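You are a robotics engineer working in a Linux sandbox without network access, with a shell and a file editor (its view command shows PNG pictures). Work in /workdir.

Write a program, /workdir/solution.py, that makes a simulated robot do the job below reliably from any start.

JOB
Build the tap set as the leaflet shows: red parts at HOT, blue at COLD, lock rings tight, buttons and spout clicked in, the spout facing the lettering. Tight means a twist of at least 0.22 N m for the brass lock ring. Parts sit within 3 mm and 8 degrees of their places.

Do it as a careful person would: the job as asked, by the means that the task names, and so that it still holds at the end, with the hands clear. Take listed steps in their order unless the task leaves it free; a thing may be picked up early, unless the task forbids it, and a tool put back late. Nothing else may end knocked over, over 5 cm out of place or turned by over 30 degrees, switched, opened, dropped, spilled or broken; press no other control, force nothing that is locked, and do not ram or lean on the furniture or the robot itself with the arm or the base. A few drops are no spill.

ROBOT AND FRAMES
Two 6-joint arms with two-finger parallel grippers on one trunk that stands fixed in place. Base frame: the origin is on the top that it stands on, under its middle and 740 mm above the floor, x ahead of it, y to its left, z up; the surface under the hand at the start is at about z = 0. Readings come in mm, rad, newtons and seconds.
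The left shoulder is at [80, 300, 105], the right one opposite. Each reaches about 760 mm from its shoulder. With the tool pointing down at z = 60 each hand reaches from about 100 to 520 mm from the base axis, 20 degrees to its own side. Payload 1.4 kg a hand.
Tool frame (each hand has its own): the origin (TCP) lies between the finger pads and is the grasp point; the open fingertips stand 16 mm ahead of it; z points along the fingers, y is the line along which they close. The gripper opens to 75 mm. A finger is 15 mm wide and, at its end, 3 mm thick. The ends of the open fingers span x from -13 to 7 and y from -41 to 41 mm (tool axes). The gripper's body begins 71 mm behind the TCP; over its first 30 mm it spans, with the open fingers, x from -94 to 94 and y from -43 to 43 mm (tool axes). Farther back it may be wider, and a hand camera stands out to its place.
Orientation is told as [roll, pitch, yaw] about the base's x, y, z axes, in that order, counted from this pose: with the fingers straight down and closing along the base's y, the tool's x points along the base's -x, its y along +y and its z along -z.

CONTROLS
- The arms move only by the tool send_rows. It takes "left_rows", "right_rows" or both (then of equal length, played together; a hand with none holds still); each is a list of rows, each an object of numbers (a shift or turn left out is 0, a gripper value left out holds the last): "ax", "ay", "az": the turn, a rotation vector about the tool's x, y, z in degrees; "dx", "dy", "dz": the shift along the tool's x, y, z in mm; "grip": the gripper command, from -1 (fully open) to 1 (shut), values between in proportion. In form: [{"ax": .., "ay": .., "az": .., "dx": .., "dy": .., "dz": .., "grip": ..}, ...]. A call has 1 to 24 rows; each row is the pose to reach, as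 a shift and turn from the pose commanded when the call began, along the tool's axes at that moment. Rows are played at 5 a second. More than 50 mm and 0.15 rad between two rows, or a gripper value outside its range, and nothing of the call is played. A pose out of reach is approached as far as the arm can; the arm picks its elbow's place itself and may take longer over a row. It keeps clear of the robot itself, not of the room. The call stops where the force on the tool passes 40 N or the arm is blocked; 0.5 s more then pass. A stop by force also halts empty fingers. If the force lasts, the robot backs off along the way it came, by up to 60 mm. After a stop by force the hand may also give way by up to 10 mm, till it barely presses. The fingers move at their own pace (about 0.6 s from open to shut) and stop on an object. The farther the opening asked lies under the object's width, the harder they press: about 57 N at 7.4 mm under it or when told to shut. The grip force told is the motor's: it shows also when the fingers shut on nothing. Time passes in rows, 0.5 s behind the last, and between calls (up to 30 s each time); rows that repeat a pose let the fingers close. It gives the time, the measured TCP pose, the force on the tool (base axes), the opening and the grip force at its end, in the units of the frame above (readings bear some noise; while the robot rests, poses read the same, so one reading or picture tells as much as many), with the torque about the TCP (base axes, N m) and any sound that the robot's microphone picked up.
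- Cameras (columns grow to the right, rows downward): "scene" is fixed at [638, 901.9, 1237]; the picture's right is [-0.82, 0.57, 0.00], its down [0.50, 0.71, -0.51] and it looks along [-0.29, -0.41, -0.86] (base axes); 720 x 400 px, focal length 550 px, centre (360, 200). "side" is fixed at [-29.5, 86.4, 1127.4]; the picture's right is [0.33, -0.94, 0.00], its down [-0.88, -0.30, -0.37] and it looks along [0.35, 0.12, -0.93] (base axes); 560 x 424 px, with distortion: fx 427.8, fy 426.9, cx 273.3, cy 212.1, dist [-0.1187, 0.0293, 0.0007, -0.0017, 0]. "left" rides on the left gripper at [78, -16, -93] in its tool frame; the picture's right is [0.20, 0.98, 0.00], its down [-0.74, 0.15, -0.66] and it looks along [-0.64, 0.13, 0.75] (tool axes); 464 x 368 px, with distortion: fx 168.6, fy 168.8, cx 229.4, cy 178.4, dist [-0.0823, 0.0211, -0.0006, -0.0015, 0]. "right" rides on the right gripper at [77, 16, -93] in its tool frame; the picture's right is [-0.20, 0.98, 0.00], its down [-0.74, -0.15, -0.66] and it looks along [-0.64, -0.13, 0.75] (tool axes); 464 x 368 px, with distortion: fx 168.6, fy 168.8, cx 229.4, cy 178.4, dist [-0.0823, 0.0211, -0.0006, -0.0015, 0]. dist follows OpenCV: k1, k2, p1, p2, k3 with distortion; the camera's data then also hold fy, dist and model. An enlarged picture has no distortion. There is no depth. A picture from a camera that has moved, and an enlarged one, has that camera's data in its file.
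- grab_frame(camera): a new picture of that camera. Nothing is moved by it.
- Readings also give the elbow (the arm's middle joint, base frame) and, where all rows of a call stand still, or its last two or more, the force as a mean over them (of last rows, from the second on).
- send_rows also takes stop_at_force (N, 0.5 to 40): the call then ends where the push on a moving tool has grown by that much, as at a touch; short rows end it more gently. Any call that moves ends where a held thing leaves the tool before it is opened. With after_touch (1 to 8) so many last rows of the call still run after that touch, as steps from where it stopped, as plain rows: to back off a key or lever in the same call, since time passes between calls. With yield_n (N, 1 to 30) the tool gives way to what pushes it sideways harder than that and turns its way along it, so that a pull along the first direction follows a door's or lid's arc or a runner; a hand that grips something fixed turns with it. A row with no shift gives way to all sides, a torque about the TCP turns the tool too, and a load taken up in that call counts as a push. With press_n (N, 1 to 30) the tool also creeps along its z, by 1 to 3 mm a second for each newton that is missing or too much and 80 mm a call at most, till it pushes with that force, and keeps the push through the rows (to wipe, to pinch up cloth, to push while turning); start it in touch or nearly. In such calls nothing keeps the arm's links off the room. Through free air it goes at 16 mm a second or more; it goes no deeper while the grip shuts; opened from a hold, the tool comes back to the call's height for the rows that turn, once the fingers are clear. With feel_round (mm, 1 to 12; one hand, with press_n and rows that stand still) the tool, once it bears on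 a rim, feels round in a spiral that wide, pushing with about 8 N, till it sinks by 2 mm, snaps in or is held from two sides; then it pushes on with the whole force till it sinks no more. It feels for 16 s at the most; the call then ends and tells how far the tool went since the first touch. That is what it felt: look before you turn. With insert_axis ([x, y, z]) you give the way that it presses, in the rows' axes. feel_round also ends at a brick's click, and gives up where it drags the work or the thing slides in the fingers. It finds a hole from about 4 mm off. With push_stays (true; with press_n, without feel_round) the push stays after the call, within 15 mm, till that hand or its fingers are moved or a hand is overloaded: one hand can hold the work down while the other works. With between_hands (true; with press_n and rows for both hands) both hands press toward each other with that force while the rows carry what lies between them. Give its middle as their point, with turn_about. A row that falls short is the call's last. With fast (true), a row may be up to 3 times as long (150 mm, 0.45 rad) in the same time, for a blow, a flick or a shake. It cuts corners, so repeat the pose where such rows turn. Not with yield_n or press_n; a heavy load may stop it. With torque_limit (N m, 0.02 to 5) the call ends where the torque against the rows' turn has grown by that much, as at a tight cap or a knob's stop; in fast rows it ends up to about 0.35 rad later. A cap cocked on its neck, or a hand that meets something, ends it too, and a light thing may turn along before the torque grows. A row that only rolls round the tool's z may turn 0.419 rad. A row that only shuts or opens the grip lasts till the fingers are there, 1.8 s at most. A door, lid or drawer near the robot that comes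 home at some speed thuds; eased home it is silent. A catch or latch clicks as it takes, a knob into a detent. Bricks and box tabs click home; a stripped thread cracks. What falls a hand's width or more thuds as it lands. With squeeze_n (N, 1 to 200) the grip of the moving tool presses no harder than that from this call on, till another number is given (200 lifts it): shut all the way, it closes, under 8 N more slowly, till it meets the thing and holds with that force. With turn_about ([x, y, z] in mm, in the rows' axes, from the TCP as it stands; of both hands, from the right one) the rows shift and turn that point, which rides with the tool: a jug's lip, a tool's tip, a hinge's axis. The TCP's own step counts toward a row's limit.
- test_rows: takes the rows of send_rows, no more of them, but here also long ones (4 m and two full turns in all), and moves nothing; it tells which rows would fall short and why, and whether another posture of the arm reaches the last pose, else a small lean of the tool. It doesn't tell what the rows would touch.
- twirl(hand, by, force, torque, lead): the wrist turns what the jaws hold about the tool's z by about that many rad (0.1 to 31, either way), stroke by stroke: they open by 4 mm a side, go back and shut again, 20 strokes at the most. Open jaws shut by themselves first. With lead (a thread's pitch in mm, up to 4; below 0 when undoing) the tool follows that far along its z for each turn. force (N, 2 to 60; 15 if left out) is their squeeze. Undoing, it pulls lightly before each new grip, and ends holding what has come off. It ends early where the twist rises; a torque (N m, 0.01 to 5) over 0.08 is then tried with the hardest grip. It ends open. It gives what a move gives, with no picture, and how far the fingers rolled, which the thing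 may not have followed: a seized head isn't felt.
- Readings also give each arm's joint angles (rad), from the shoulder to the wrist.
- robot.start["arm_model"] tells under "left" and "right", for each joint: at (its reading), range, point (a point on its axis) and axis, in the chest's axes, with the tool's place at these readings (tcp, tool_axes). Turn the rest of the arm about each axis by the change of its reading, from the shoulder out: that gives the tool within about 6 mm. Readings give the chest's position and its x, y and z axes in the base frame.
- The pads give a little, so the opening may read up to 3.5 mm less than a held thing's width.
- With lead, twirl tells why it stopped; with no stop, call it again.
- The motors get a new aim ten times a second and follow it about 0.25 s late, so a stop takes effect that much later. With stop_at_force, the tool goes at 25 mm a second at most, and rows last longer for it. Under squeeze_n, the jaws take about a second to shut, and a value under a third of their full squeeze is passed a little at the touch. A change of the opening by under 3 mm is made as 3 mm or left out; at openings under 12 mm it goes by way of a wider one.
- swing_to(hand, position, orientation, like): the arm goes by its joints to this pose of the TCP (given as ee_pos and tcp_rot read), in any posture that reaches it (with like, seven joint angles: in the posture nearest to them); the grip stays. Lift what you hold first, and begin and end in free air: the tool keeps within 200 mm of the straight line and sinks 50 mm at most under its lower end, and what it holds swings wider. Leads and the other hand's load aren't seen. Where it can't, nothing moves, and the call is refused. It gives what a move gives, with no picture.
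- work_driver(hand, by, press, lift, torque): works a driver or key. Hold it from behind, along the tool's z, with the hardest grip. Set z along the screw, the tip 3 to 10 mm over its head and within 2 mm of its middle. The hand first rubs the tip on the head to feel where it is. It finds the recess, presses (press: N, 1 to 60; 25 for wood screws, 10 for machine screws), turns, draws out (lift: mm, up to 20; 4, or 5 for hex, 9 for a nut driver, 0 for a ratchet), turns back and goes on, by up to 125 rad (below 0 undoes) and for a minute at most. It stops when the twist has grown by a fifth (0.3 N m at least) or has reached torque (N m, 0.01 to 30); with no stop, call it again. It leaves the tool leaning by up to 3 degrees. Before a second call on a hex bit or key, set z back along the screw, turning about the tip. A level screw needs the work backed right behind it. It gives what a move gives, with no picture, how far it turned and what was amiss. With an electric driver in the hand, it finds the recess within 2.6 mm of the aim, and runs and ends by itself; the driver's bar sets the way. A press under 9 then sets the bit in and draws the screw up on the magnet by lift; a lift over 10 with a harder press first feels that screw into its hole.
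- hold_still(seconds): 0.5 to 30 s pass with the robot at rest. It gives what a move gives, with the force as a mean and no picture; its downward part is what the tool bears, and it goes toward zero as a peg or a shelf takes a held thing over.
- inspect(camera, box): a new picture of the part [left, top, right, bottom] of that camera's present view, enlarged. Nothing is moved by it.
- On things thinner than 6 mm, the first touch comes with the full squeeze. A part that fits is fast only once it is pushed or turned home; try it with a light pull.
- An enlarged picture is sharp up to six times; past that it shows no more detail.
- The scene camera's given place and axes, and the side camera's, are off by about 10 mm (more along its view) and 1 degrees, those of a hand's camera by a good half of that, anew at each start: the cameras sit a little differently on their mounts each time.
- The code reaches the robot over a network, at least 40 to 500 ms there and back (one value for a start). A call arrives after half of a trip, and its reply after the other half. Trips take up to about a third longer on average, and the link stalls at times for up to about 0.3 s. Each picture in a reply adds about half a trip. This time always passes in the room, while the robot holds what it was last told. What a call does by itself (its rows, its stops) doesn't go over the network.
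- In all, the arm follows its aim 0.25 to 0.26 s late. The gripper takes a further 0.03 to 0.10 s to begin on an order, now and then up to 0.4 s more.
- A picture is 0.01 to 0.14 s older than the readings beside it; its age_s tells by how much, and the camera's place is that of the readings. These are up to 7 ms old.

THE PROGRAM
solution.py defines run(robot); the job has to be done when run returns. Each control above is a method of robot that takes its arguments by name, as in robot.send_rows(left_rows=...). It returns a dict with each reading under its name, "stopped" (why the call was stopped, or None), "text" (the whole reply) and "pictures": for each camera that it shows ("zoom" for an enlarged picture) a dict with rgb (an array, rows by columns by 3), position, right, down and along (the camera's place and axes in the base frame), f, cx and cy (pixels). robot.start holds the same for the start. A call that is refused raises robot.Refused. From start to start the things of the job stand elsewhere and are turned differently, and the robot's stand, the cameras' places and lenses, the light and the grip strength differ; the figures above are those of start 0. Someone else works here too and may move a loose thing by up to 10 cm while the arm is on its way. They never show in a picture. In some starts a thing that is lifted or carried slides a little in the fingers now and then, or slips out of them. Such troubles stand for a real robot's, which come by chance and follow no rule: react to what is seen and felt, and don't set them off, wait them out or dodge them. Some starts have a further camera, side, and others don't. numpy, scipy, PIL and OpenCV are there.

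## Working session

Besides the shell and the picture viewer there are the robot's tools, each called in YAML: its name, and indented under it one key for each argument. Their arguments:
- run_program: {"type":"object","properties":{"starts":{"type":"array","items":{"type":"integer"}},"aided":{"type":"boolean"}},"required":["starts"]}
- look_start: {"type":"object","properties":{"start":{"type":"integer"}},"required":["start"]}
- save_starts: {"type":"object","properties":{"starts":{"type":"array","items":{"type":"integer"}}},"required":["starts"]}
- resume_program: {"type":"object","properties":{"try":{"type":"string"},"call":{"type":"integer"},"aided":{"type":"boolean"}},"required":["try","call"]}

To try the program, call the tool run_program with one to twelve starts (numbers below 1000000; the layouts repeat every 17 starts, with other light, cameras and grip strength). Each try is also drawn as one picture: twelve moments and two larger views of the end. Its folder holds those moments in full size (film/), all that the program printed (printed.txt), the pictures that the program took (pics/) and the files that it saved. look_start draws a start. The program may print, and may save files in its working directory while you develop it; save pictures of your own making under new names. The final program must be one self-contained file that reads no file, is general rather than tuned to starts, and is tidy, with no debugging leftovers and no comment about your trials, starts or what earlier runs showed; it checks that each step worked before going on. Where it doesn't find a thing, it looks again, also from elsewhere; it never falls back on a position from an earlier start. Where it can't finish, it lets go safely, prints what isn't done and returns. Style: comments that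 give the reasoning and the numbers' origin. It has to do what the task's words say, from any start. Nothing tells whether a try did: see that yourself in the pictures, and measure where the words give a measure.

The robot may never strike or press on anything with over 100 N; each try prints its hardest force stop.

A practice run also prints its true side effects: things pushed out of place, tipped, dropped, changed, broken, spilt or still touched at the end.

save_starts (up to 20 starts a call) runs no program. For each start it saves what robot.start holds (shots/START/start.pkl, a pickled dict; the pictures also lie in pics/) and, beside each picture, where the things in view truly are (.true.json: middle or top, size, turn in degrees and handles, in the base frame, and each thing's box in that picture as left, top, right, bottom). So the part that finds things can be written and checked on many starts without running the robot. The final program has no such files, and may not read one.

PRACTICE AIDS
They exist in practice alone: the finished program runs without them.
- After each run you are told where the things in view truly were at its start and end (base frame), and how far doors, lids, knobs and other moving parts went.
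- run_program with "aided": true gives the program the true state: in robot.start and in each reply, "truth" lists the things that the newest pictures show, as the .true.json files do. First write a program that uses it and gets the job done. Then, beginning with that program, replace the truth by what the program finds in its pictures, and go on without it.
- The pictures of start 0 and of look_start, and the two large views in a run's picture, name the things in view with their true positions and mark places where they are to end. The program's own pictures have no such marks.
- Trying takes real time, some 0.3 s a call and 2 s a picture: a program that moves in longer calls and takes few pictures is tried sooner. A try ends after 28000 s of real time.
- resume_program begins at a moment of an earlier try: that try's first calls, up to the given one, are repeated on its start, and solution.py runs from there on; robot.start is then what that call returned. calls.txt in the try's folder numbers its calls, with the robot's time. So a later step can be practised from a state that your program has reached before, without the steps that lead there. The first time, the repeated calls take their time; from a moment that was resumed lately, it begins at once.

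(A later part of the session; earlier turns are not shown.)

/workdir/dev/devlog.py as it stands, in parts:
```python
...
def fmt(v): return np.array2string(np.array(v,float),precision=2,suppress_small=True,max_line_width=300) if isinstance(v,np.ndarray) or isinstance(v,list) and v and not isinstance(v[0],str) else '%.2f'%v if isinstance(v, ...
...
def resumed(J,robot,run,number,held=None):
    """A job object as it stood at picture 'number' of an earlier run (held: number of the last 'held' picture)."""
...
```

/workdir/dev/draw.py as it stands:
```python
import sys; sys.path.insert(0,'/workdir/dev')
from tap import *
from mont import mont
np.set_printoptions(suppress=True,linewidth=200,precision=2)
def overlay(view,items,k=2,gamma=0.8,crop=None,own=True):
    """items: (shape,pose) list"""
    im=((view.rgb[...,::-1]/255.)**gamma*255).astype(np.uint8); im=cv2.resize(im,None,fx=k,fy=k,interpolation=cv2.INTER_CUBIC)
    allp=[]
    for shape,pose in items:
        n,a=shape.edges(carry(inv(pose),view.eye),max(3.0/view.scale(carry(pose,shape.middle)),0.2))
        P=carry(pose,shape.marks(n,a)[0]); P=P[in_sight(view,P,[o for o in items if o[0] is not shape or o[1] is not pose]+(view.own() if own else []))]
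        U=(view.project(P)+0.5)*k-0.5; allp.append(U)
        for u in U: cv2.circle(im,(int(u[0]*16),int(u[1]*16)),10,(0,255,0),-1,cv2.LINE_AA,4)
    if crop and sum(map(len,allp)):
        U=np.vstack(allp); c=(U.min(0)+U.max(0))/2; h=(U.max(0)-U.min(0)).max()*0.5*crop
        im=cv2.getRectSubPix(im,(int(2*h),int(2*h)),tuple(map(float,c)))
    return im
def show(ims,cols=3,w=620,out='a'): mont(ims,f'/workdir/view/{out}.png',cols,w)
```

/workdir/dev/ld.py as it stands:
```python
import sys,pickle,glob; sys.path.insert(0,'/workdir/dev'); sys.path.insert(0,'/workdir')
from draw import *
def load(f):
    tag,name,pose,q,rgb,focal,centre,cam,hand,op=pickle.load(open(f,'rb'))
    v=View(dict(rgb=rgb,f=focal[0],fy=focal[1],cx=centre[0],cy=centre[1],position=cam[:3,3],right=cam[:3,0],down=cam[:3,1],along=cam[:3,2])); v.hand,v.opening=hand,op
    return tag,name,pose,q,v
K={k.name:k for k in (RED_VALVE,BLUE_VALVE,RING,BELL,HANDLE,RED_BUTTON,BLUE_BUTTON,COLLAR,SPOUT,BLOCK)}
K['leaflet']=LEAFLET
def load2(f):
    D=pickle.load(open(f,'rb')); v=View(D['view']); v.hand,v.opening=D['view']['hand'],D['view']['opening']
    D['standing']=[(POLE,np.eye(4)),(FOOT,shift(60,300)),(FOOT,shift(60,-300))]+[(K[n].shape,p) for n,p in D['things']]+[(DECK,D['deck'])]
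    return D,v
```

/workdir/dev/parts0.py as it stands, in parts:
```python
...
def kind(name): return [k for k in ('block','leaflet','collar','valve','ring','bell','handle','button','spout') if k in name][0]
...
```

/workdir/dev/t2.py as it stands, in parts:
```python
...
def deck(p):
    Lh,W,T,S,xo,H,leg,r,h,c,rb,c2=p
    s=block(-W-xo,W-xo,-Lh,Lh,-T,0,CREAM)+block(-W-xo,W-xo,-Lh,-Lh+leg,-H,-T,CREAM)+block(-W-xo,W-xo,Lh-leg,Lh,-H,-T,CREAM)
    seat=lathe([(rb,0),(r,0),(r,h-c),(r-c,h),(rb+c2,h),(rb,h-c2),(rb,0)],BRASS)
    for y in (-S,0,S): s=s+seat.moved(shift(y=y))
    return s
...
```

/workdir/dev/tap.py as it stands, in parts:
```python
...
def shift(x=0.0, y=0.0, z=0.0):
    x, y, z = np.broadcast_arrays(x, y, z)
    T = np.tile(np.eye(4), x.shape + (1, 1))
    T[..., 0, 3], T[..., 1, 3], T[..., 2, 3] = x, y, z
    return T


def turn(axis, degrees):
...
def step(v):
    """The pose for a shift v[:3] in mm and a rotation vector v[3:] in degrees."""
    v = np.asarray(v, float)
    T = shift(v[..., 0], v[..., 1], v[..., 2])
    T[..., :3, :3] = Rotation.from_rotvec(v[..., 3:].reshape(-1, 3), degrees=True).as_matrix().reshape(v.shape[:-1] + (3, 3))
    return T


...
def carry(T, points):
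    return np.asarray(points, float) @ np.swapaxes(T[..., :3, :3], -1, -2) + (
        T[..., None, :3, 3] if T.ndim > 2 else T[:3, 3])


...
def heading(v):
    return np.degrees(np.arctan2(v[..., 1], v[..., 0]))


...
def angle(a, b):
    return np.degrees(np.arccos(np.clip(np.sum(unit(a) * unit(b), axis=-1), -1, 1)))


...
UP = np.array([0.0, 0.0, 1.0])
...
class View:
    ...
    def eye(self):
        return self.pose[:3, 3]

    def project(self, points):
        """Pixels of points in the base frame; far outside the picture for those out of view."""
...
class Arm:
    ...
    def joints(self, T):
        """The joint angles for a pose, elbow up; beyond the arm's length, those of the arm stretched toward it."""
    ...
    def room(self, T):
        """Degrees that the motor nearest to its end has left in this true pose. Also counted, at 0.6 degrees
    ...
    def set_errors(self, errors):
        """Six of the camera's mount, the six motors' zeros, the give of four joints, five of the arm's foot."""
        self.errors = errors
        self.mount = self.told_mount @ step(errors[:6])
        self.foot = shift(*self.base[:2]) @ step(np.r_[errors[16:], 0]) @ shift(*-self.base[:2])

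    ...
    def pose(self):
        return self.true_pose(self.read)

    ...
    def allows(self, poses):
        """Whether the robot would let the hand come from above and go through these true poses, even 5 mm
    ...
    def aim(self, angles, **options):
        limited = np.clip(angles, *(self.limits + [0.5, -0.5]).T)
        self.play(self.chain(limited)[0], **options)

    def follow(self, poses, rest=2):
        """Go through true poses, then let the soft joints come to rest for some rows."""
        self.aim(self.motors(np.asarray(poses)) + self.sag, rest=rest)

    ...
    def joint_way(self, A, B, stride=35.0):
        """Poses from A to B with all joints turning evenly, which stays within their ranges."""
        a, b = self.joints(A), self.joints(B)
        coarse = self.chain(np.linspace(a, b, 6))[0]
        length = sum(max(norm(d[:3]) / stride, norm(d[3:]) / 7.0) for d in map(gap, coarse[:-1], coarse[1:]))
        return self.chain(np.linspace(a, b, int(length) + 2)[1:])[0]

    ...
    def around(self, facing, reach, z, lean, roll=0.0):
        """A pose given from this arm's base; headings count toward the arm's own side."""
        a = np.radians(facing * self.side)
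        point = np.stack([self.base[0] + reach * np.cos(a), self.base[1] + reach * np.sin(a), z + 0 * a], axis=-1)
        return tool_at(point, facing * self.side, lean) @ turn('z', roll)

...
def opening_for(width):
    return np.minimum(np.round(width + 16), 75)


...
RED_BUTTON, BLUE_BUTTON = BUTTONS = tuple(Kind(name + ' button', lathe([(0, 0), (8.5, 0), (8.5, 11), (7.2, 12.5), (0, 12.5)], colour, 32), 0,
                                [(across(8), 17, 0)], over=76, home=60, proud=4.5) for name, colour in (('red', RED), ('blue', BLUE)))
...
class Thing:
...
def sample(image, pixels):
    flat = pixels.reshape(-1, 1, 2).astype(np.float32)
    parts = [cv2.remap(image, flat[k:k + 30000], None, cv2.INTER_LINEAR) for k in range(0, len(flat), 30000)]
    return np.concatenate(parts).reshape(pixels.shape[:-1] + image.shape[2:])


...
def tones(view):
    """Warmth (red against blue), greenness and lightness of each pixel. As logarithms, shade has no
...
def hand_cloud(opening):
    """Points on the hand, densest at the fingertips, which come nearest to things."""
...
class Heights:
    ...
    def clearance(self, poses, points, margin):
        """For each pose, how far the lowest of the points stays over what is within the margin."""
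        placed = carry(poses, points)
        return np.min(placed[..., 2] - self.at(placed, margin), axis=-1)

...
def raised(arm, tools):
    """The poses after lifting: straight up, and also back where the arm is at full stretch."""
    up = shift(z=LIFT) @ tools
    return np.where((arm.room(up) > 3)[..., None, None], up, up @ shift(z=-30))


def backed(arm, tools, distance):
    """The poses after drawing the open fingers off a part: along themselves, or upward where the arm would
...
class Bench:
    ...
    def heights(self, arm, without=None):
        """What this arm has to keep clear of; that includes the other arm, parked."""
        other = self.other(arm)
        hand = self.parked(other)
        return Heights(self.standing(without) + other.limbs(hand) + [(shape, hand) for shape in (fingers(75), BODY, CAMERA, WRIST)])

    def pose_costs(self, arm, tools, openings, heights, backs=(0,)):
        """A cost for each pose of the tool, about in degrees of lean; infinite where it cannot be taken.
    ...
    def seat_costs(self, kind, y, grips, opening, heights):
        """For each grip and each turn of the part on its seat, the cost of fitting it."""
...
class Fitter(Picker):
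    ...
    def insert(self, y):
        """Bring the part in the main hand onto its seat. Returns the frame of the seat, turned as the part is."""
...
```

View /workdir/view/a.png

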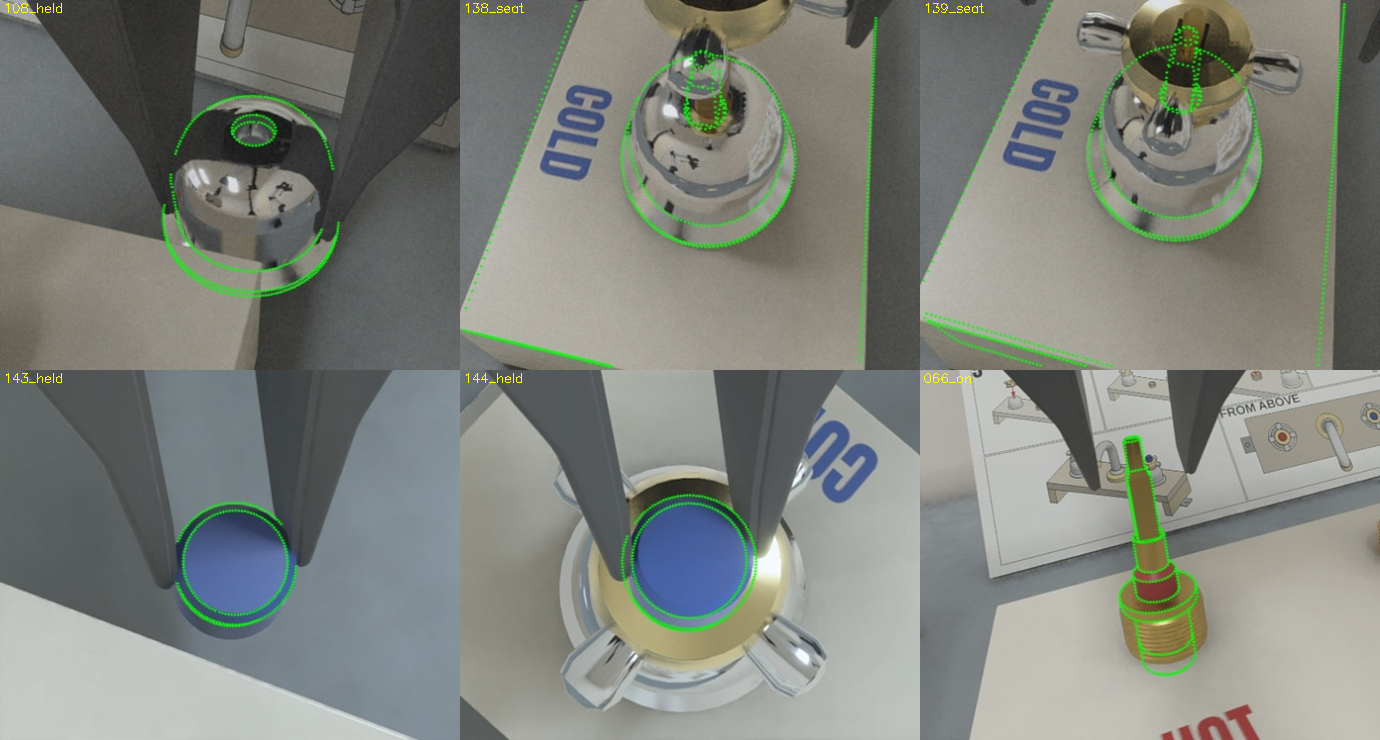

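```bash
cd /workdir; cat >> dev/ld.py <<'E'
class R0:
    def __init__(s,n): s.start=pickle.load(open(f'/workdir/shots/{n%17}/start.pkl','rb'))
def job(run,number):
    j=Fitter(R0(int(run.split('start')[1]))); D,v=load2(f'/workdir/runs/{run}/{number:03d}.pkl'); F=pickle.load(open(f'/workdir/runs/{run}/found.pkl','rb'))
    j.deck=D['deck']; j.main=j.arms[int(j.deck[1,3]<0)]
    for a,e in zip(j.arms,F[2]): a.set_errors(e)
    j.things=[Thing(K[n],p) for n,p in D['things']]
    for t in j.things:
        g=gap(j.deck,t.pose); t.fitted=abs(g[0])<0.01 and min(abs(g[1]-y) for y in (-100,0,100))<0.01
    return j,D,v
Arm.allows=lambda *a:True
E
cat > /tmp/t.py <<'E'
import sys; sys.path.insert(0,'/workdir/dev')
from ld import *
for run,n,y in (('030_start6',90,100),('030_start4',135,0)):
    j,D,v=job(run,n); k=K[D['name']]; a=j.main
    a.load=min((t for t in j.things if t.kind is k),key=lambda t:norm(t.middle-D['pose'][:3,3]))
    for P in (D['guess'],D['pose']):
        held=inv(v.hand)@P; H=j.heights(a)
        print(k.name,v.opening,j.seat_costs(k,y,inv(held)[None],opening_for(v.opening),H).round()[0][:36:3 if len(k.turns)>4 else 1])
        tools=j.deck@shift(y=y,z=k.home)@k.turns@inv(held)
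        print(' room',a.room(tools).round()[:12],a.room(shift(z=k.over-k.home)@tools).round()[:12],'clear',H.clearance(tools,hand_cloud(opening_for(v.opening)),0).round(1)[:12]); 
    print(a.joints(tools).round()[:4],a.limits.round().T)
E
python3 /tmp/t.py; awk '$1>=440 && $1<=486' runs/030_start4/moves.txt | cut -c1-150 | awk 'NR%2'; grep ">>" runs/030_start4/log.txt | awk '$1<500' | grep -v torque | cut -c1-200
```

```text
cross handle 56.0 [inf inf 19. inf]
 room [ -4.  12.  13. -18.] [ -4.   3.   4. -18.] clear [42.8 42.8 42.8 42.8]
cross handle 56.0 [inf inf inf inf]
 room [ -3.  10.  12. -18.] [ -3.   1.   3. -18.] clear [43.4 43.3 43.3 43.3]
[[  29.   10.   83.   87.   -1.  119.]
 [  31.   25.   62.   93.   -0.   32.]
 [  42.   23.   66.   92.    1.  -48.]
 [  41.    7.   86.   86.    1. -138.]] [[-148.  -88.  -12.  -74.  -88. -118.]
 [ 173.  118.  161.  102.   88.  118.]]
collar 52.8 [inf inf inf inf inf inf inf inf inf inf inf inf]
 room [ 19.  19.  19.  20.  18.   7.  -4. -15. -26. -37. -49. -63.] [ 11.  11.  11.  11.  12.   7.  -4. -15. -26. -37. -49. -64.] clear [-0.3 -0.3 -0.3 -0.3 -0.3 -0.3 -0.3 -0.3 -0.3 -0.3 -0.3 -0.3]
collar 52.8 [inf inf inf inf inf inf inf inf inf inf inf inf]
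 room [ 19.  19.  19.  20.  18.   7.  -3. -14. -26. -37. -49. -64.] [ 11.  11.  11.  12.  12.   8.  -3. -14. -26. -37. -49. -64.] clear [-0.2 -0.2 -0.2 -0.2 -0.2 -0.2 -0.2 -0.2 -0.2 -0.2 -0.2 -0.2]
[[  8.   6.  97.  77.   0. -61.]
 [  9.   5.  98.  77.   0. -71.]
 [  9.   3. 100.  76.   0. -80.]
 [  9.   2. 102.  76.   0. -90.]] [[-148.  -88.  -12.  -74.  -88. -118.]
 [ 173.  118.  161.  102.   88.  118.]]
 444 r follow tighten 16 at [ 338.1 -198.9   76.7] q [ 24.  15.  85.  86.  -1. -57.] cmd-read [ 0.08 -0.7   0.64 -0.39 -0.04 -0.52] F [ 0.2 -1.1 -0.8]
 453 r glide tighten 17 at [ 338.4 -197.4   76.1] q [13. 18. 81. 86. -1. 35.] cmd-read [-2.77 -2.61  3.79 -0.78  0.31 22.96] F [-1.6  0.  -0.6]
 459 r glide reach 2 at [ 337.1 -199.5   76.4] q [ 20.  19.  80.  87.  -1. -22.] cmd-read [ 0.25 -0.27 -0.2   0.01 -0.36  1.19] F [-3.3 -1.5 -2.1]
 462 r glide reach 2 at [ 337.5 -199.5   76.4] q [ 20.  19.  80.  87.  -1. -22.] cmd-read [ 0.23 -0.37 -0.1  -0.19 -0.46  1.59] F [-0.3 -0.2 -0.2]
 466 r glide draw_tight 2 at [ 336.5 -198.9   76.4] q [ 20.  19.  80.  87.  -2. -20.] cmd-read [-0.11  0.05 -0.42 -0.27  0.2   2.22] F [-1.5 -0.3  0.4
 468 r glide draw_tight 2 at [ 336.  -199.    76.5] q [ 20.  19.  79.  87.  -2. -18.] cmd-read [-0.37  0.18 -0.56 -0.17 -0.04  3.69] F [-2.9 -0.3 -0.6
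 470 r glide draw_tight 2 at [ 335.8 -198.8   76.6] q [ 19.  19.  79.  87.  -2. -15.] cmd-read [-0.58  0.3  -0.69 -0.08 -0.04  4.57] F [-3.5 -0.7  0.3
 474 r glide reach 5 at [ 334.1 -198.7   98.3] q [ 20.  18.  76.  92.  -1. -16.] cmd-read [ 0.07 -0.5  -0.91  0.57 -0.14  0.99] F [ 0.1  0.3 -1.4]
 476 r glide reach 2 at [ 335.8 -198.3  100.3] q [ 20.  19.  75.  92.  -2. -16.] cmd-read [ 0.09 -0.37 -0.71  0.55 -0.06  1.24] F [-1.5 -0.6 -1.9]
 486 r settle close_on 8 at [176.2 135.7  60.5] q [69. 42. 47. 91.  5. 58.] cmd-read [-0.52  1.72 -2.75  1.07 -0.02  0.42] F [-1.4 -1.7 -0.6]
```

```bash
cd /workdir; ls runs/030_start0/*.pkl | tail -3; cat > solution.py <<'E'
import sys; sys.path.insert(0,'/workdir/dev')
from devlog import *
class J(Dev,Fitter): pass
@guarded
def run(robot):
    j=resumed(J,robot,'030_start0',172)
    t=[t for t in j.things if t.kind is RED_BUTTON][0]; print(t.middle,[a.base for a in j.arms])
    for arm in j.arms:
        grips,widths,own=t.kind.grips; tools=t.pose@grips; H=j.heights(arm,t)
        ok=angle(tools[:,:3,2],-UP)<61; r=arm.room(tools)
        c=np.full(len(tools),np.inf); i=np.flatnonzero(ok&(r>-10)); 
        print(arm.name,'room',np.sort(r[ok])[::-1][[0,10,100,300]].round())
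        i=np.flatnonzero(ok&(r>3)); c[i]=j.pose_costs(arm,tools[i],opening_for(widths[i]),H,(0,)) if len(i) else 0
        print(' finite at grip',np.isfinite(c).sum())
        i=np.flatnonzero(np.isfinite(c))
        if len(i):
            c2=j.pose_costs(arm,tools[i],opening_for(widths[i]),H,(0,22,45)); print(' with hover',np.isfinite(c2).sum(),'raised',(arm.room(raised(arm,tools[i]))>3).sum())
            for k in i[np.argsort(c[i])][::max(1,len(i)//14)]:
                print('  ',fmt(arm.joints(tools[k]).round()),'lean %.0f'%angle(tools[k,:3,2],-UP),fmt(r[k]),[int(arm.allows([p,p])) for p in (tools[k],backed(arm,tools[k],45),backed(arm,tools[k],20),raised(arm,tools[k]))])
    arm=j.arms[1]
    for reach,z,lean in ((200,160,10),(330,160,10),(450,150,15),(540,150,30)):
        p=arm.around(0,reach,z,lean); arm.follow(arm.joint_way(arm.pose,p),3); q=arm.joints(p); out=[]
        for s in (1,-1,1,-1):
            arm.aim(q+np.multiply.outer([0.5,1.0,1.5,2,2],s*np.ones(6))); out.append(q+2*s-arm.joints(arm.read))
        print(reach,fmt(q.round()),'half band',fmt((out[2]-out[3])/2),'mid',fmt((out[2]+out[3])/2))
E
```

```text
runs/030_start0/173.pkl
runs/030_start0/174.pkl
runs/030_start0/found.pkl
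```

run_program:
  starts: [0]

```text
start 0: the program ran to its end; ended at 47 s after 82 calls; force stops 0; side effects: none; picture: runs/032_start0/film.png
truly, at the start (base frame, mm): red valve middle [408.0, 296.0, 38.0], turned -75.0 degrees; silver bell cover middle [196.0, 299.0, 19.0], turned 8.0 degrees; gold cross handle middle [221.0, -167.0, 11.0], turned -112.0 degrees; blue valve middle [121.0, 463.0, 38.0], turned 43.0 degrees; silver bell cover middle [314.0, -90.0, 19.0], turned 147.0 degrees; gold cross handle middle [223.0, -69.0, 11.0], turned -10.0 degrees; gold spout collar middle [613.0, 480.0, 7.0], turned 3.0 degrees; brass lock ring middle [361.0, 613.0, 8.0], turned 37.0 degrees; red button middle [118.0, 378.0, 6.0], turned 78.0 degrees; brass lock ring middle [233.0, 543.0, 8.0], turned -80.0 degrees; blue button middle [121.0, 122.0, 6.0], turned -175.0 degrees; silver spout middle [406.0, 413.0, 14.0], turned 96.0 degrees; valve block middle [294.0, 455.0, 13.0], turned -90.0 degrees; tap set leaflet middle [560.0, 102.0, 133.0], turned -88.0 degrees
truly, at the end (base frame, mm): red valve middle [408.0, 296.0, 38.0], turned -75.0 degrees; silver bell cover middle [196.0, 299.0, 19.0], turned 8.0 degrees; gold cross handle middle [221.0, -167.0, 11.0], turned -112.0 degrees; blue valve middle [121.0, 463.0, 38.0], turned 43.0 degrees; silver bell cover middle [314.0, -90.0, 19.0], turned 147.0 degrees; gold cross handle middle [223.0, -69.0, 11.0], turned -10.0 degrees; gold spout collar middle [613.0, 480.0, 7.0], turned 3.0 degrees; brass lock ring middle [361.0, 613.0, 8.0], turned 37.0 degrees; red button middle [118.0, 378.0, 6.0], turned 78.0 degrees; brass lock ring middle [233.0, 543.0, 8.0], turned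 -80.0 degrees; blue button middle [121.0, 122.0, 6.0], turned -175.0 degrees; silver spout middle [406.0, 413.0, 14.0], turned 96.0 degrees; valve block middle [294.0, 455.0, 13.0], turned -90.0 degrees; tap set leaflet middle [560.0, 102.0, 133.0], turned -88.0 degrees
[116.93 376.2    6.37] [array([ 60. , 299.9, 105. ]), array([  60. , -300.1,  105. ])]
left room [21. 20. 17. 16.]
 finite at grip 298
 with hover 298 raised 298
   [ 79. -40. 141.  80.  -1. -79.] lean 1 16.19 [0, 0, 0, 0]
   [ 30. -33. 138.  75.  -0.  52.] lean 1 4.28 [0, 0, 0, 0]
   [ 38. -41. 140.  82.   7.  90.] lean 7 18.04 [0, 0, 0, 0]
   [ 27. -35. 140.  76.  -0.  60.] lean 1 7.35 [0, 0, 0, 0]
   [ 67. -41. 141.  81.  -8. -90.] lean 8 17.99 [0, 0, 0, 0]
   [ 25. -37. 141.  77.   0.  68.] lean 1 10.81 [0, 0, 0, 0]
   [ 93. -21. 137.  75.  10. -44.] lean 15 5.92 [0, 0, 0, 0]
   [  9. -26. 139.  77. -11.  51.] lean 15 8.00 [0, 0, 0, 0]
   [100. -30. 141.  78.  12. -57.] lean 14 9.98 [0, 0, 0, 0]
   [ -2. -21. 141.  76. -17.  48.] lean 23 5.71 [0, 0, 0, 0]
   [ 65. -36. 139.  85.  21. 109.] lean 22 9.46 [0, 0, 0, 0]
   [ -3. -22. 141.  77. -17.  47.] lean 23 5.97 [0, 0, 0, 0]
   [ 71. -40. 140.  82.  22.  94.] lean 22 10.73 [0, 0, 0, 0]
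   [ -3. -33. 143.  79. -13.  59.] lean 15 8.80 [0, 0, 0, 0]
   [ 96. -35. 141.  88.  35. 112.] lean 37 7.52 [0, 0, 0, 0]
right room [30. 26.  9.  0.]
 finite at grip 0
200 [ -0. -15.  95.  90.  -0.  -0.] half band [0.31 0.22 0.45 0.31 0.45 0.45] mid [-0.09 -0.01 -0.12 -0.03 -0.08 -0.11]
330 [-0. 14. 66. 90. -0. -0.] half band [0.24 0.59 0.07 0.35 0.35 0.22] mid [-0.04 -0.21  0.13 -0.17 -0.12 -0.12]
450 [-0. 42. 27. 96. -0. -0.] half band [ 0.15  0.79 -0.24  0.47  0.3   0.28] mid [-0.07  0.14 -0.51  0.22  0.05  0.11]
540 [-0. 58.  0. 92. -0. -0.] half band [ 0.23 -0.48 -1.76  0.09  0.48  0.38] mid [ 0.    1.56 -3.76  2.02  0.   -0.18]
```

```bash
cd /workdir; cat > solution.py <<'E'
import sys; sys.path.insert(0,'/workdir/dev')
from devlog import *
class J(Dev,Fitter): pass
@guarded
def run(robot):
    j=resumed(J,robot,'030_start0',172)
    arm=j.arms[0]
    for r in (96,110,125,140,160):
        print('r',r)
        for lean in (-30,-20,-10,0,10):
            row=''
            for roll in (0,30,60,75,90,105):
                p=arm.around(50,r,19,lean,roll); 
                row+=' %4.0f%s'%(arm.room(p),'+' if arm.room(p)>-12 and arm.allows([p,p]) else '.')
            print('  lean',lean,row)
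    arm=j.arms[1]
    J_=lambda: np.degrees(j.link.readings['right_joint angles'])
    for reach,z,lean in ((330,160,10),(490,150,20)):
        p=arm.around(0,reach,z,lean); arm.follow(arm.joint_way(arm.pose,p),3); q=arm.joints(p); 
        for k in (1,2):
            out=[]
            for d in (1,2,1.5,1,0.5,0,-1,-2,-1.5,-1,-0.5,0):
                arm.aim([q+d*np.eye(6)[k]]*2); out.append(np.r_[d,J_()[[1,3]],(arm.joints(arm.read)-q)[1:3]])
            out=np.array(out); out[:,1:3]-=out[:,1:3].mean(axis=0); print(reach,k); print(fmt(out.T.round(1)))
E
```

```text
(no output)
```

run_program:
  starts: [0]

```text
start 0: the program ran to its end; ended at 80 s after 193 calls; force stops 0; side effects: none; picture: runs/033_start0/film.png
truly, at the start (base frame, mm): red valve middle [408.0, 296.0, 38.0], turned -75.0 degrees; silver bell cover middle [196.0, 299.0, 19.0], turned 8.0 degrees; gold cross handle middle [221.0, -167.0, 11.0], turned -112.0 degrees; blue valve middle [121.0, 463.0, 38.0], turned 43.0 degrees; silver bell cover middle [314.0, -90.0, 19.0], turned 147.0 degrees; gold cross handle middle [223.0, -69.0, 11.0], turned -10.0 degrees; gold spout collar middle [613.0, 480.0, 7.0], turned 3.0 degrees; brass lock ring middle [361.0, 613.0, 8.0], turned 37.0 degrees; red button middle [118.0, 378.0, 6.0], turned 78.0 degrees; brass lock ring middle [233.0, 543.0, 8.0], turned -80.0 degrees; blue button middle [121.0, 122.0, 6.0], turned -175.0 degrees; silver spout middle [406.0, 413.0, 14.0], turned 96.0 degrees; valve block middle [294.0, 455.0, 13.0], turned -90.0 degrees; tap set leaflet middle [560.0, 102.0, 133.0], turned -88.0 degrees
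truly, at the end (base frame, mm): red valve middle [408.0, 296.0, 38.0], turned -75.0 degrees; silver bell cover middle [196.0, 299.0, 19.0], turned 8.0 degrees; gold cross handle middle [221.0, -167.0, 11.0], turned -112.0 degrees; blue valve middle [121.0, 463.0, 38.0], turned 43.0 degrees; silver bell cover middle [314.0, -90.0, 19.0], turned 147.0 degrees; gold cross handle middle [223.0, -69.0, 11.0], turned -10.0 degrees; gold spout collar middle [613.0, 480.0, 7.0], turned 3.0 degrees; brass lock ring middle [361.0, 613.0, 8.0], turned 37.0 degrees; red button middle [118.0, 378.0, 6.0], turned 78.0 degrees; brass lock ring middle [233.0, 543.0, 8.0], turned -80.0 degrees; blue button middle [121.0, 122.0, 6.0], turned -175.0 degrees; silver spout middle [406.0, 413.0, 14.0], turned 96.0 degrees; valve block middle [294.0, 455.0, 13.0], turned -90.0 degrees; tap set leaflet middle [560.0, 102.0, 133.0], turned -88.0 degrees
96
  lean -30     7.   13.   19+   18+   17.   15.
  lean -20    -1.    4.   16+   22.   20.   18.
  lean -10   -10.   -5.    7.   13.   19.   21.
  lean 0   -21.  -15.   -2.    4.   10.   15.
  lean 10   -33.  -25.  -11.   -4.    2.    7.
r 110
  lean -30    14+   19+   19+   18+   17.   15.
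  lean -20     6.   12.   24+   22+   21+   19.
  lean -10    -3.    2.   14+   20.   25.   23.
  lean 0   -14.   -8.    4.   10.   16.   22.
  lean 10   -26.  -19.   -6.    1.    7.   12.
r 125
  lean -30    20+   20+   18+   18+   16+   15+
  lean -20    14+   19+   24+   23+   22+   20+
  lean -10     5.   10.   22+   28+   26+   25.
  lean 0    -6.   -1.   11+   18.   24.   24.
  lean 10   -18.  -12.    1+    7.   14.   18.
r 140
  lean -30    19+   19+   18+   17+   16+   15+
  lean -20    21+   25+   24+   23+   22+   21+
  lean -10    13+   18+   29+   28+   27+   26+
  lean 0     2.    7.   19+   26+   27+   26.
  lean 10   -10.   -5.    8+   15+   21+   20.
r 160
  lean -30    17+   17+   16+   16+   15+   14+
  lean -20    24+   24+   23+   23+   22+   21+
  lean -10    23+   28+   30+   29+   28+   27+
  lean 0    14.   18+   30+   32+   30+   29+
  lean 10     1.    6.   18+   25+   24+   22+
330 1
[[ 1.   2.   1.5  1.   0.5  0.  -1.  -2.  -1.5 -1.  -0.5  0. ]
 [ 1.2  1.3  1.4  1.4  1.1  0.5 -0.8 -1.5 -1.5 -1.4 -1.3 -0.5]
 [-0.1 -0.1 -0.1 -0.1 -0.  -0.   0.   0.   0.   0.2  0.2  0. ]
 [ 1.4  1.5  1.5  1.6  1.3  0.6 -0.7 -1.2 -1.2 -1.2 -1.1 -0.3]
 [-0.1 -0.   0.1  0.   0.1  0.1  0.2  0.1  0.1  0.1  0.2  0.1]]
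330 2
[[ 1.   2.   1.5  1.   0.5  0.  -1.  -2.  -1.5 -1.  -0.5  0. ]
 [-0.2 -0.2 -0.2 -0.  -0.   0.1  0.1  0.1  0.1  0.1  0.1  0.1]
 [ 0.4  1.9  1.9  1.4  0.4  0.4 -0.8 -1.7 -1.6 -0.9 -0.8 -0.4]
 [-0.3 -0.2 -0.2 -0.  -0.  -0.  -0.1  0.1 -0.  -0.  -0.1 -0. ]
 [ 0.6  2.   1.9  1.4  0.5  0.4 -0.6 -1.7 -1.6 -0.9 -0.6 -0.3]]
490 1
[[ 1.   2.   1.5  1.   0.5  0.  -1.  -2.  -1.5 -1.  -0.5  0. ]
 [-0.3  1.7  1.8  1.8  2.   0.2  0.9 -1.9 -0.9 -2.6  0.1 -2.7]
 [ 2.4 -1.  -1.4 -1.  -1.5 -1.6 -2.4 -1.1 -1.8  4.6 -1.2  5.8]
 [-0.1  1.4  1.8  4.2  1.3  1.3  1.7 -2.1 -1.2 -2.1  0.1 -2.4]
 [ 2.1 -0.  -1.  -5.7  0.2 -3.5 -4.  -0.8 -0.9  3.8 -1.1  5.4]]
490 2
[[ 1.   2.   1.5  1.   0.5  0.  -1.  -2.  -1.5 -1.  -0.5  0. ]
 [-1.  -0.2  0.   0.7  0.2  1.1 -0.1 -0.6  1.2 -1.1  0.5 -0.7]
 [ 2.6  2.2  2.1 -0.1 -1.  -2.1 -1.8 -2.5 -1.   1.9 -1.5  1.1]
 [-1.4  0.1 -0.   0.5  0.1  2.6  0.3 -0.7  0.8 -0.8  0.6 -0. ]
 [ 3.8  1.8  2.4  0.6 -0.4 -4.7 -2.2 -2.   0.   1.8 -1.5  0. ]]
```

```bash
cd /workdir; grep -v -E "stroke|tight|deck|try |seed|scan|score|torque grew" runs/030_start15/log.txt | awk '$1>830' | cut -c1-150 | awk '!/MOVED/ || /block/' | head -24; awk '$1>=246 && $1<=252' runs/030_start3/moves.txt | cut -c1-170;  grep -h -E "held (red|blue) button" runs/0{28,30}_*/log.txt | cut -c11-110 | head -30
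```

```text
 834 MOVED valve block [208.  22.  13.] -> [208.  24.  13.] yaw -78.0 -78.0 tilt 0 since 833
 841 MOVED valve block [207.  25.  13.] -> [212.  25.  13.] yaw -78.0 -77.0 tilt 0 since 839
 864 MOVED valve block [213.  25.  13.] -> [215.  25.  14.] yaw -77.0 -77.0 tilt 2 since 863
 868 MOVED valve block [216.  26.  15.] -> [216.  27.  13.] yaw -76.0 -76.0 tilt 0 since 867
 986 #107 seat seat 0.72 [-1.13 -0.27 -0.39  0.1   0.16 -0.01]
 986 #108 on lock ring 0.73 [ 0.22  0.35  1.63  0.56 -0.33  1.45]
 986 confirm [ 0.22  0.35 -0.37  0.56 -0.33  1.38]
 986 STEP lock ring -100.00
 986 costs 458.48 423.15
 986 grip right lock ring [-24.32 211.16   8.38] lean 38.15
1000 MOVED valve block [216.  28.  13.] -> [136. 166.  13.] yaw -76.0 -89.0 tilt 0 since 997
1000 >> send_rows {'right hand out of reach, approached as far as the arm can': "row 10 (row 10: the arm would meet the robot's body; short by 11.0 mm
1001 TROUBLE the right arm cannot get there
1023 FOUND lock ring [-19.29 208.59   8.28]
1023 STEP lock ring -100.00
1023 costs inf inf
1023 TROUBLE neither hand can take the lock ring where it lies
1037 STEP lock ring -100.00
1037 costs inf inf
1037 TROUBLE neither hand can take the lock ring where it lies
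1048 STEP lock ring -100.00
1048 costs inf inf
1048 TROUBLE neither hand can take the lock ring where it lies
1060 STEP lock ring -100.00
 246 l follow route 10 at [148.5 218.6 105. ] q [-28. -26. 115.  92.   1. -36.] cmd-read [ 0.38 -0.07  0.33  0.25 -0.1   0.29] F [ 0.5 -1.1  1.1]
 251 l follow route 20 at [138.7 229.1 105.8] q [-39. -28. 116.  93.   1.   1.] cmd-read [-18.07  -2.01   1.35   1.26   0.26  57.14] F [-1.1 -0.1  0.4]
held red button 0.76 [-0.18 -0.37  0.06  0.02  0.19  0.17] [ 1.31 -0.1  17.29]
held red button 0.76 [-0.08 -0.11  0.07 -0.27  0.17  0.04] [ 1.45 -0.11 17.22]
held red button 0.77 [ 0.05  0.22  0.39  0.01 -0.05  0.15] [-0.29  0.03 16.37]
held red button 0.75 [-0.11 -0.16  0.21 -0.18  0.09  0.06] [-0.1   0.07 16.17]
held red button 0.78 [ 0.65 -0.09  0.92  0.02  0.42  0.17] [-0.16 -0.2  16.31]
held red button 0.67 [-0.14 -0.    0.14  0.07  0.18  0.01] [-0.03 -0.18 16.17]
held blue button 0.77 [ 0.49  0.1   0.59 -0.03  0.18 -0.26] [ 0.56 -0.16 16.54]
held blue button 0.72 [-0.03 -0.01  0.02  0.08  0.11 -0.32] [ 0.59 -0.15 16.52]
held red button 0.74 [ 0.15 -0.11  0.86  0.03 -0.33 -0.27] [ 0.71 -0.19 16.18]
held red button 0.74 [-0.21 -0.21  0.28 -0.19  0.28 -0.43] [ 0.99 -0.11 15.9 ]
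held red button 0.67 [ 0.64  0.35  0.5   0.51 -0.46  0.32] [ 0.47 -0.64 16.03]
held red button 0.72 [ 0.04 -0.05  0.1   0.17 -0.12  0.01] [ 0.5  -0.68 15.93]
held blue button 0.76 [ 0.22 -0.67  0.58 -0.26  0.28 -0.18] [ 0.11 -0.62 16.48]
held blue button 0.76 [-0.18  0.08  0.23  0.02  0.12 -0.4 ] [ 0.3  -0.57 16.25]
held red button 0.68 [-0.55  0.38  0.42  0.08  0.36  0.05] [ 4.48  0.38 17.43]
held red button 0.72 [ 0.57 -0.04 -0.15  0.07 -0.05 -0.04] [ 4.12  0.34 17.9 ]
held blue button 0.76 [-0.46 -0.42  0.17 -0.27  0.32 -0.11] [ 1.35  0.19 16.58]
held blue button 0.75 [-0.11 -0.08  0.01 -0.31  0.35  0.42] [ 1.47  0.25 16.57]
held red button 0.77 [-0.1  -0.15  0.15  0.17  0.13  0.27] [ 0.54 -0.02 16.1 ]
held red button 0.75 [ 0.   -0.04 -0.07 -0.21  0.26 -0.21] [ 0.57 -0.05 16.17]
held blue button 0.78 [-1.43  0.28 -1.38 -2.15  9.38 -0.85] [-1.08 -0.97 20.65]
held blue button 0.66 [ 1.99  0.16 10.12  1.27 -0.69 -1.84] [ 5.75  0.47 13.07]
held blue button 0.75 [-0.28 -0.56 -0.22 -0.1   0.22  0.2 ] [ 1.15 -0.04 16.56]
held blue button 0.73 [ 0.01  0.02 -0.04  0.    0.13  0.19] [ 1.13 -0.04 16.6 ]
held red button 0.72 [ 0.18  0.64  1.11  0.46 -0.02 -0.12] [-0.44  0.38 16.2 ]
held red button 0.65 [-0.11 -0.13  0.1  -0.29  0.13  0.1 ] [-0.28  0.35 16.1 ]
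held blue button 0.63 [-0.14  0.41 -0.08 -0.16  0.06 -0.1 ] [-0.72  0.37 16.97]
held blue button 0.60 [-0.23 -0.3   0.4  -0.07  0.41 -0.07] [-0.35  0.36 16.58]
held blue button 0.73 [-0.28  0.92  0.5  -0.45  1.66  0.89] [ 2.3   0.05 16.62]
held blue button 0.64 [ 0.    0.02  0.06  0.01 -0.07  0.11] [ 2.31  0.06 16.55]
```

```bash
cd /workdir; cat > /tmp/t.py <<'E'
import sys; sys.path.insert(0,'/workdir/dev')
from ld import *
for f in ['030_start1/169','030_start4/151','030_start8/151','030_start6/153']:
    D,v=load2('/workdir/runs/%s.pkl'%f); g=D['guess']; pinch=v.hand@shift(z=7); r=np.random.default_rng(0)
    fit=max((Fit(SPOUT.shape,pinch@step(r.normal(size=6)*[3,2,3,4,5,5])@inv(pinch)@g,[v],[8]*6,(4,2.5,1.5,0.8,0.4)) for k in range(60)),key=lambda f:f.quality)
    e=carry(inv(fit.pose),v.eye); a=heading(e); z=np.arange(0,21,0.5)
    L=0
    for da in (-30,-15,0,15,30):
        P=carry(fit.pose@turn('z',a+da),np.c_[8.9+0*z,0*z,z]); px=v.project(P); L=L+sample(tones(v)[...,0].astype(np.float32),px)
    print(f,round(fit.quality,2),' '.join('%.1f'%x for x in z[L<0.55*np.median(L)]))
E
python3 /tmp/t.py; grep -v -E "seed|scan|score|try |stroke|tight" runs/030_start4/log.txt | sed -n '/STEP cross handle 100/,/STEP cross handle -100/p' | cut -c1-130
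```

```text
030_start1/169 0.61 0.0 7.0 14.0
030_start4/151 0.55 0.0 6.5 7.0 7.5 13.5 14.0 14.5
030_start8/151 0.57 0.0 0.5 1.0 1.5 2.0 2.5
030_start6/153 0.68 
 844 STEP cross handle 100.00
 844 costs 56.24 inf
 844 grip right cross handle [ 498.81 -594.83   11.48] lean 30.74
 850 #110 seen cross handle 0.57 [ 3.5   0.62 -6.32  0.77  0.07  0.2 ]
 863 MOVED gold cross handle [ 506. -594.   11.] -> [ 507. -592.   11.] yaw 55.0 55.0 tilt 0 since 861
 865 #111 held cross handle 0.49 [-0.04  0.8  -1.95  0.55 -0.09  0.07] [10.35 -0.04 18.47]
 875 #112 held cross handle 0.56 [ 0.13  0.6  -0.03  1.98 -0.14 -0.19] [10.89  0.09 18.19]
 875 #113 seat seat 0.68 [-0.46  2.16  0.84  0.25  0.17 -0.24]
 884 low [-0.17  1.47 37.97  0.12 -0.06  0.1 ]
 888 #114 seat seat 0.64 [-1.06  2.28  1.2   0.27  0.06 -0.15]
 888 #115 on cross handle 0.55 [ 0.21  0.82  1.63 -0.5  -0.12  0.46]
 888 confirm [ 0.21  0.82 -0.37 -0.5  -0.12  0.26]
 888 STEP cross handle -100.00
```

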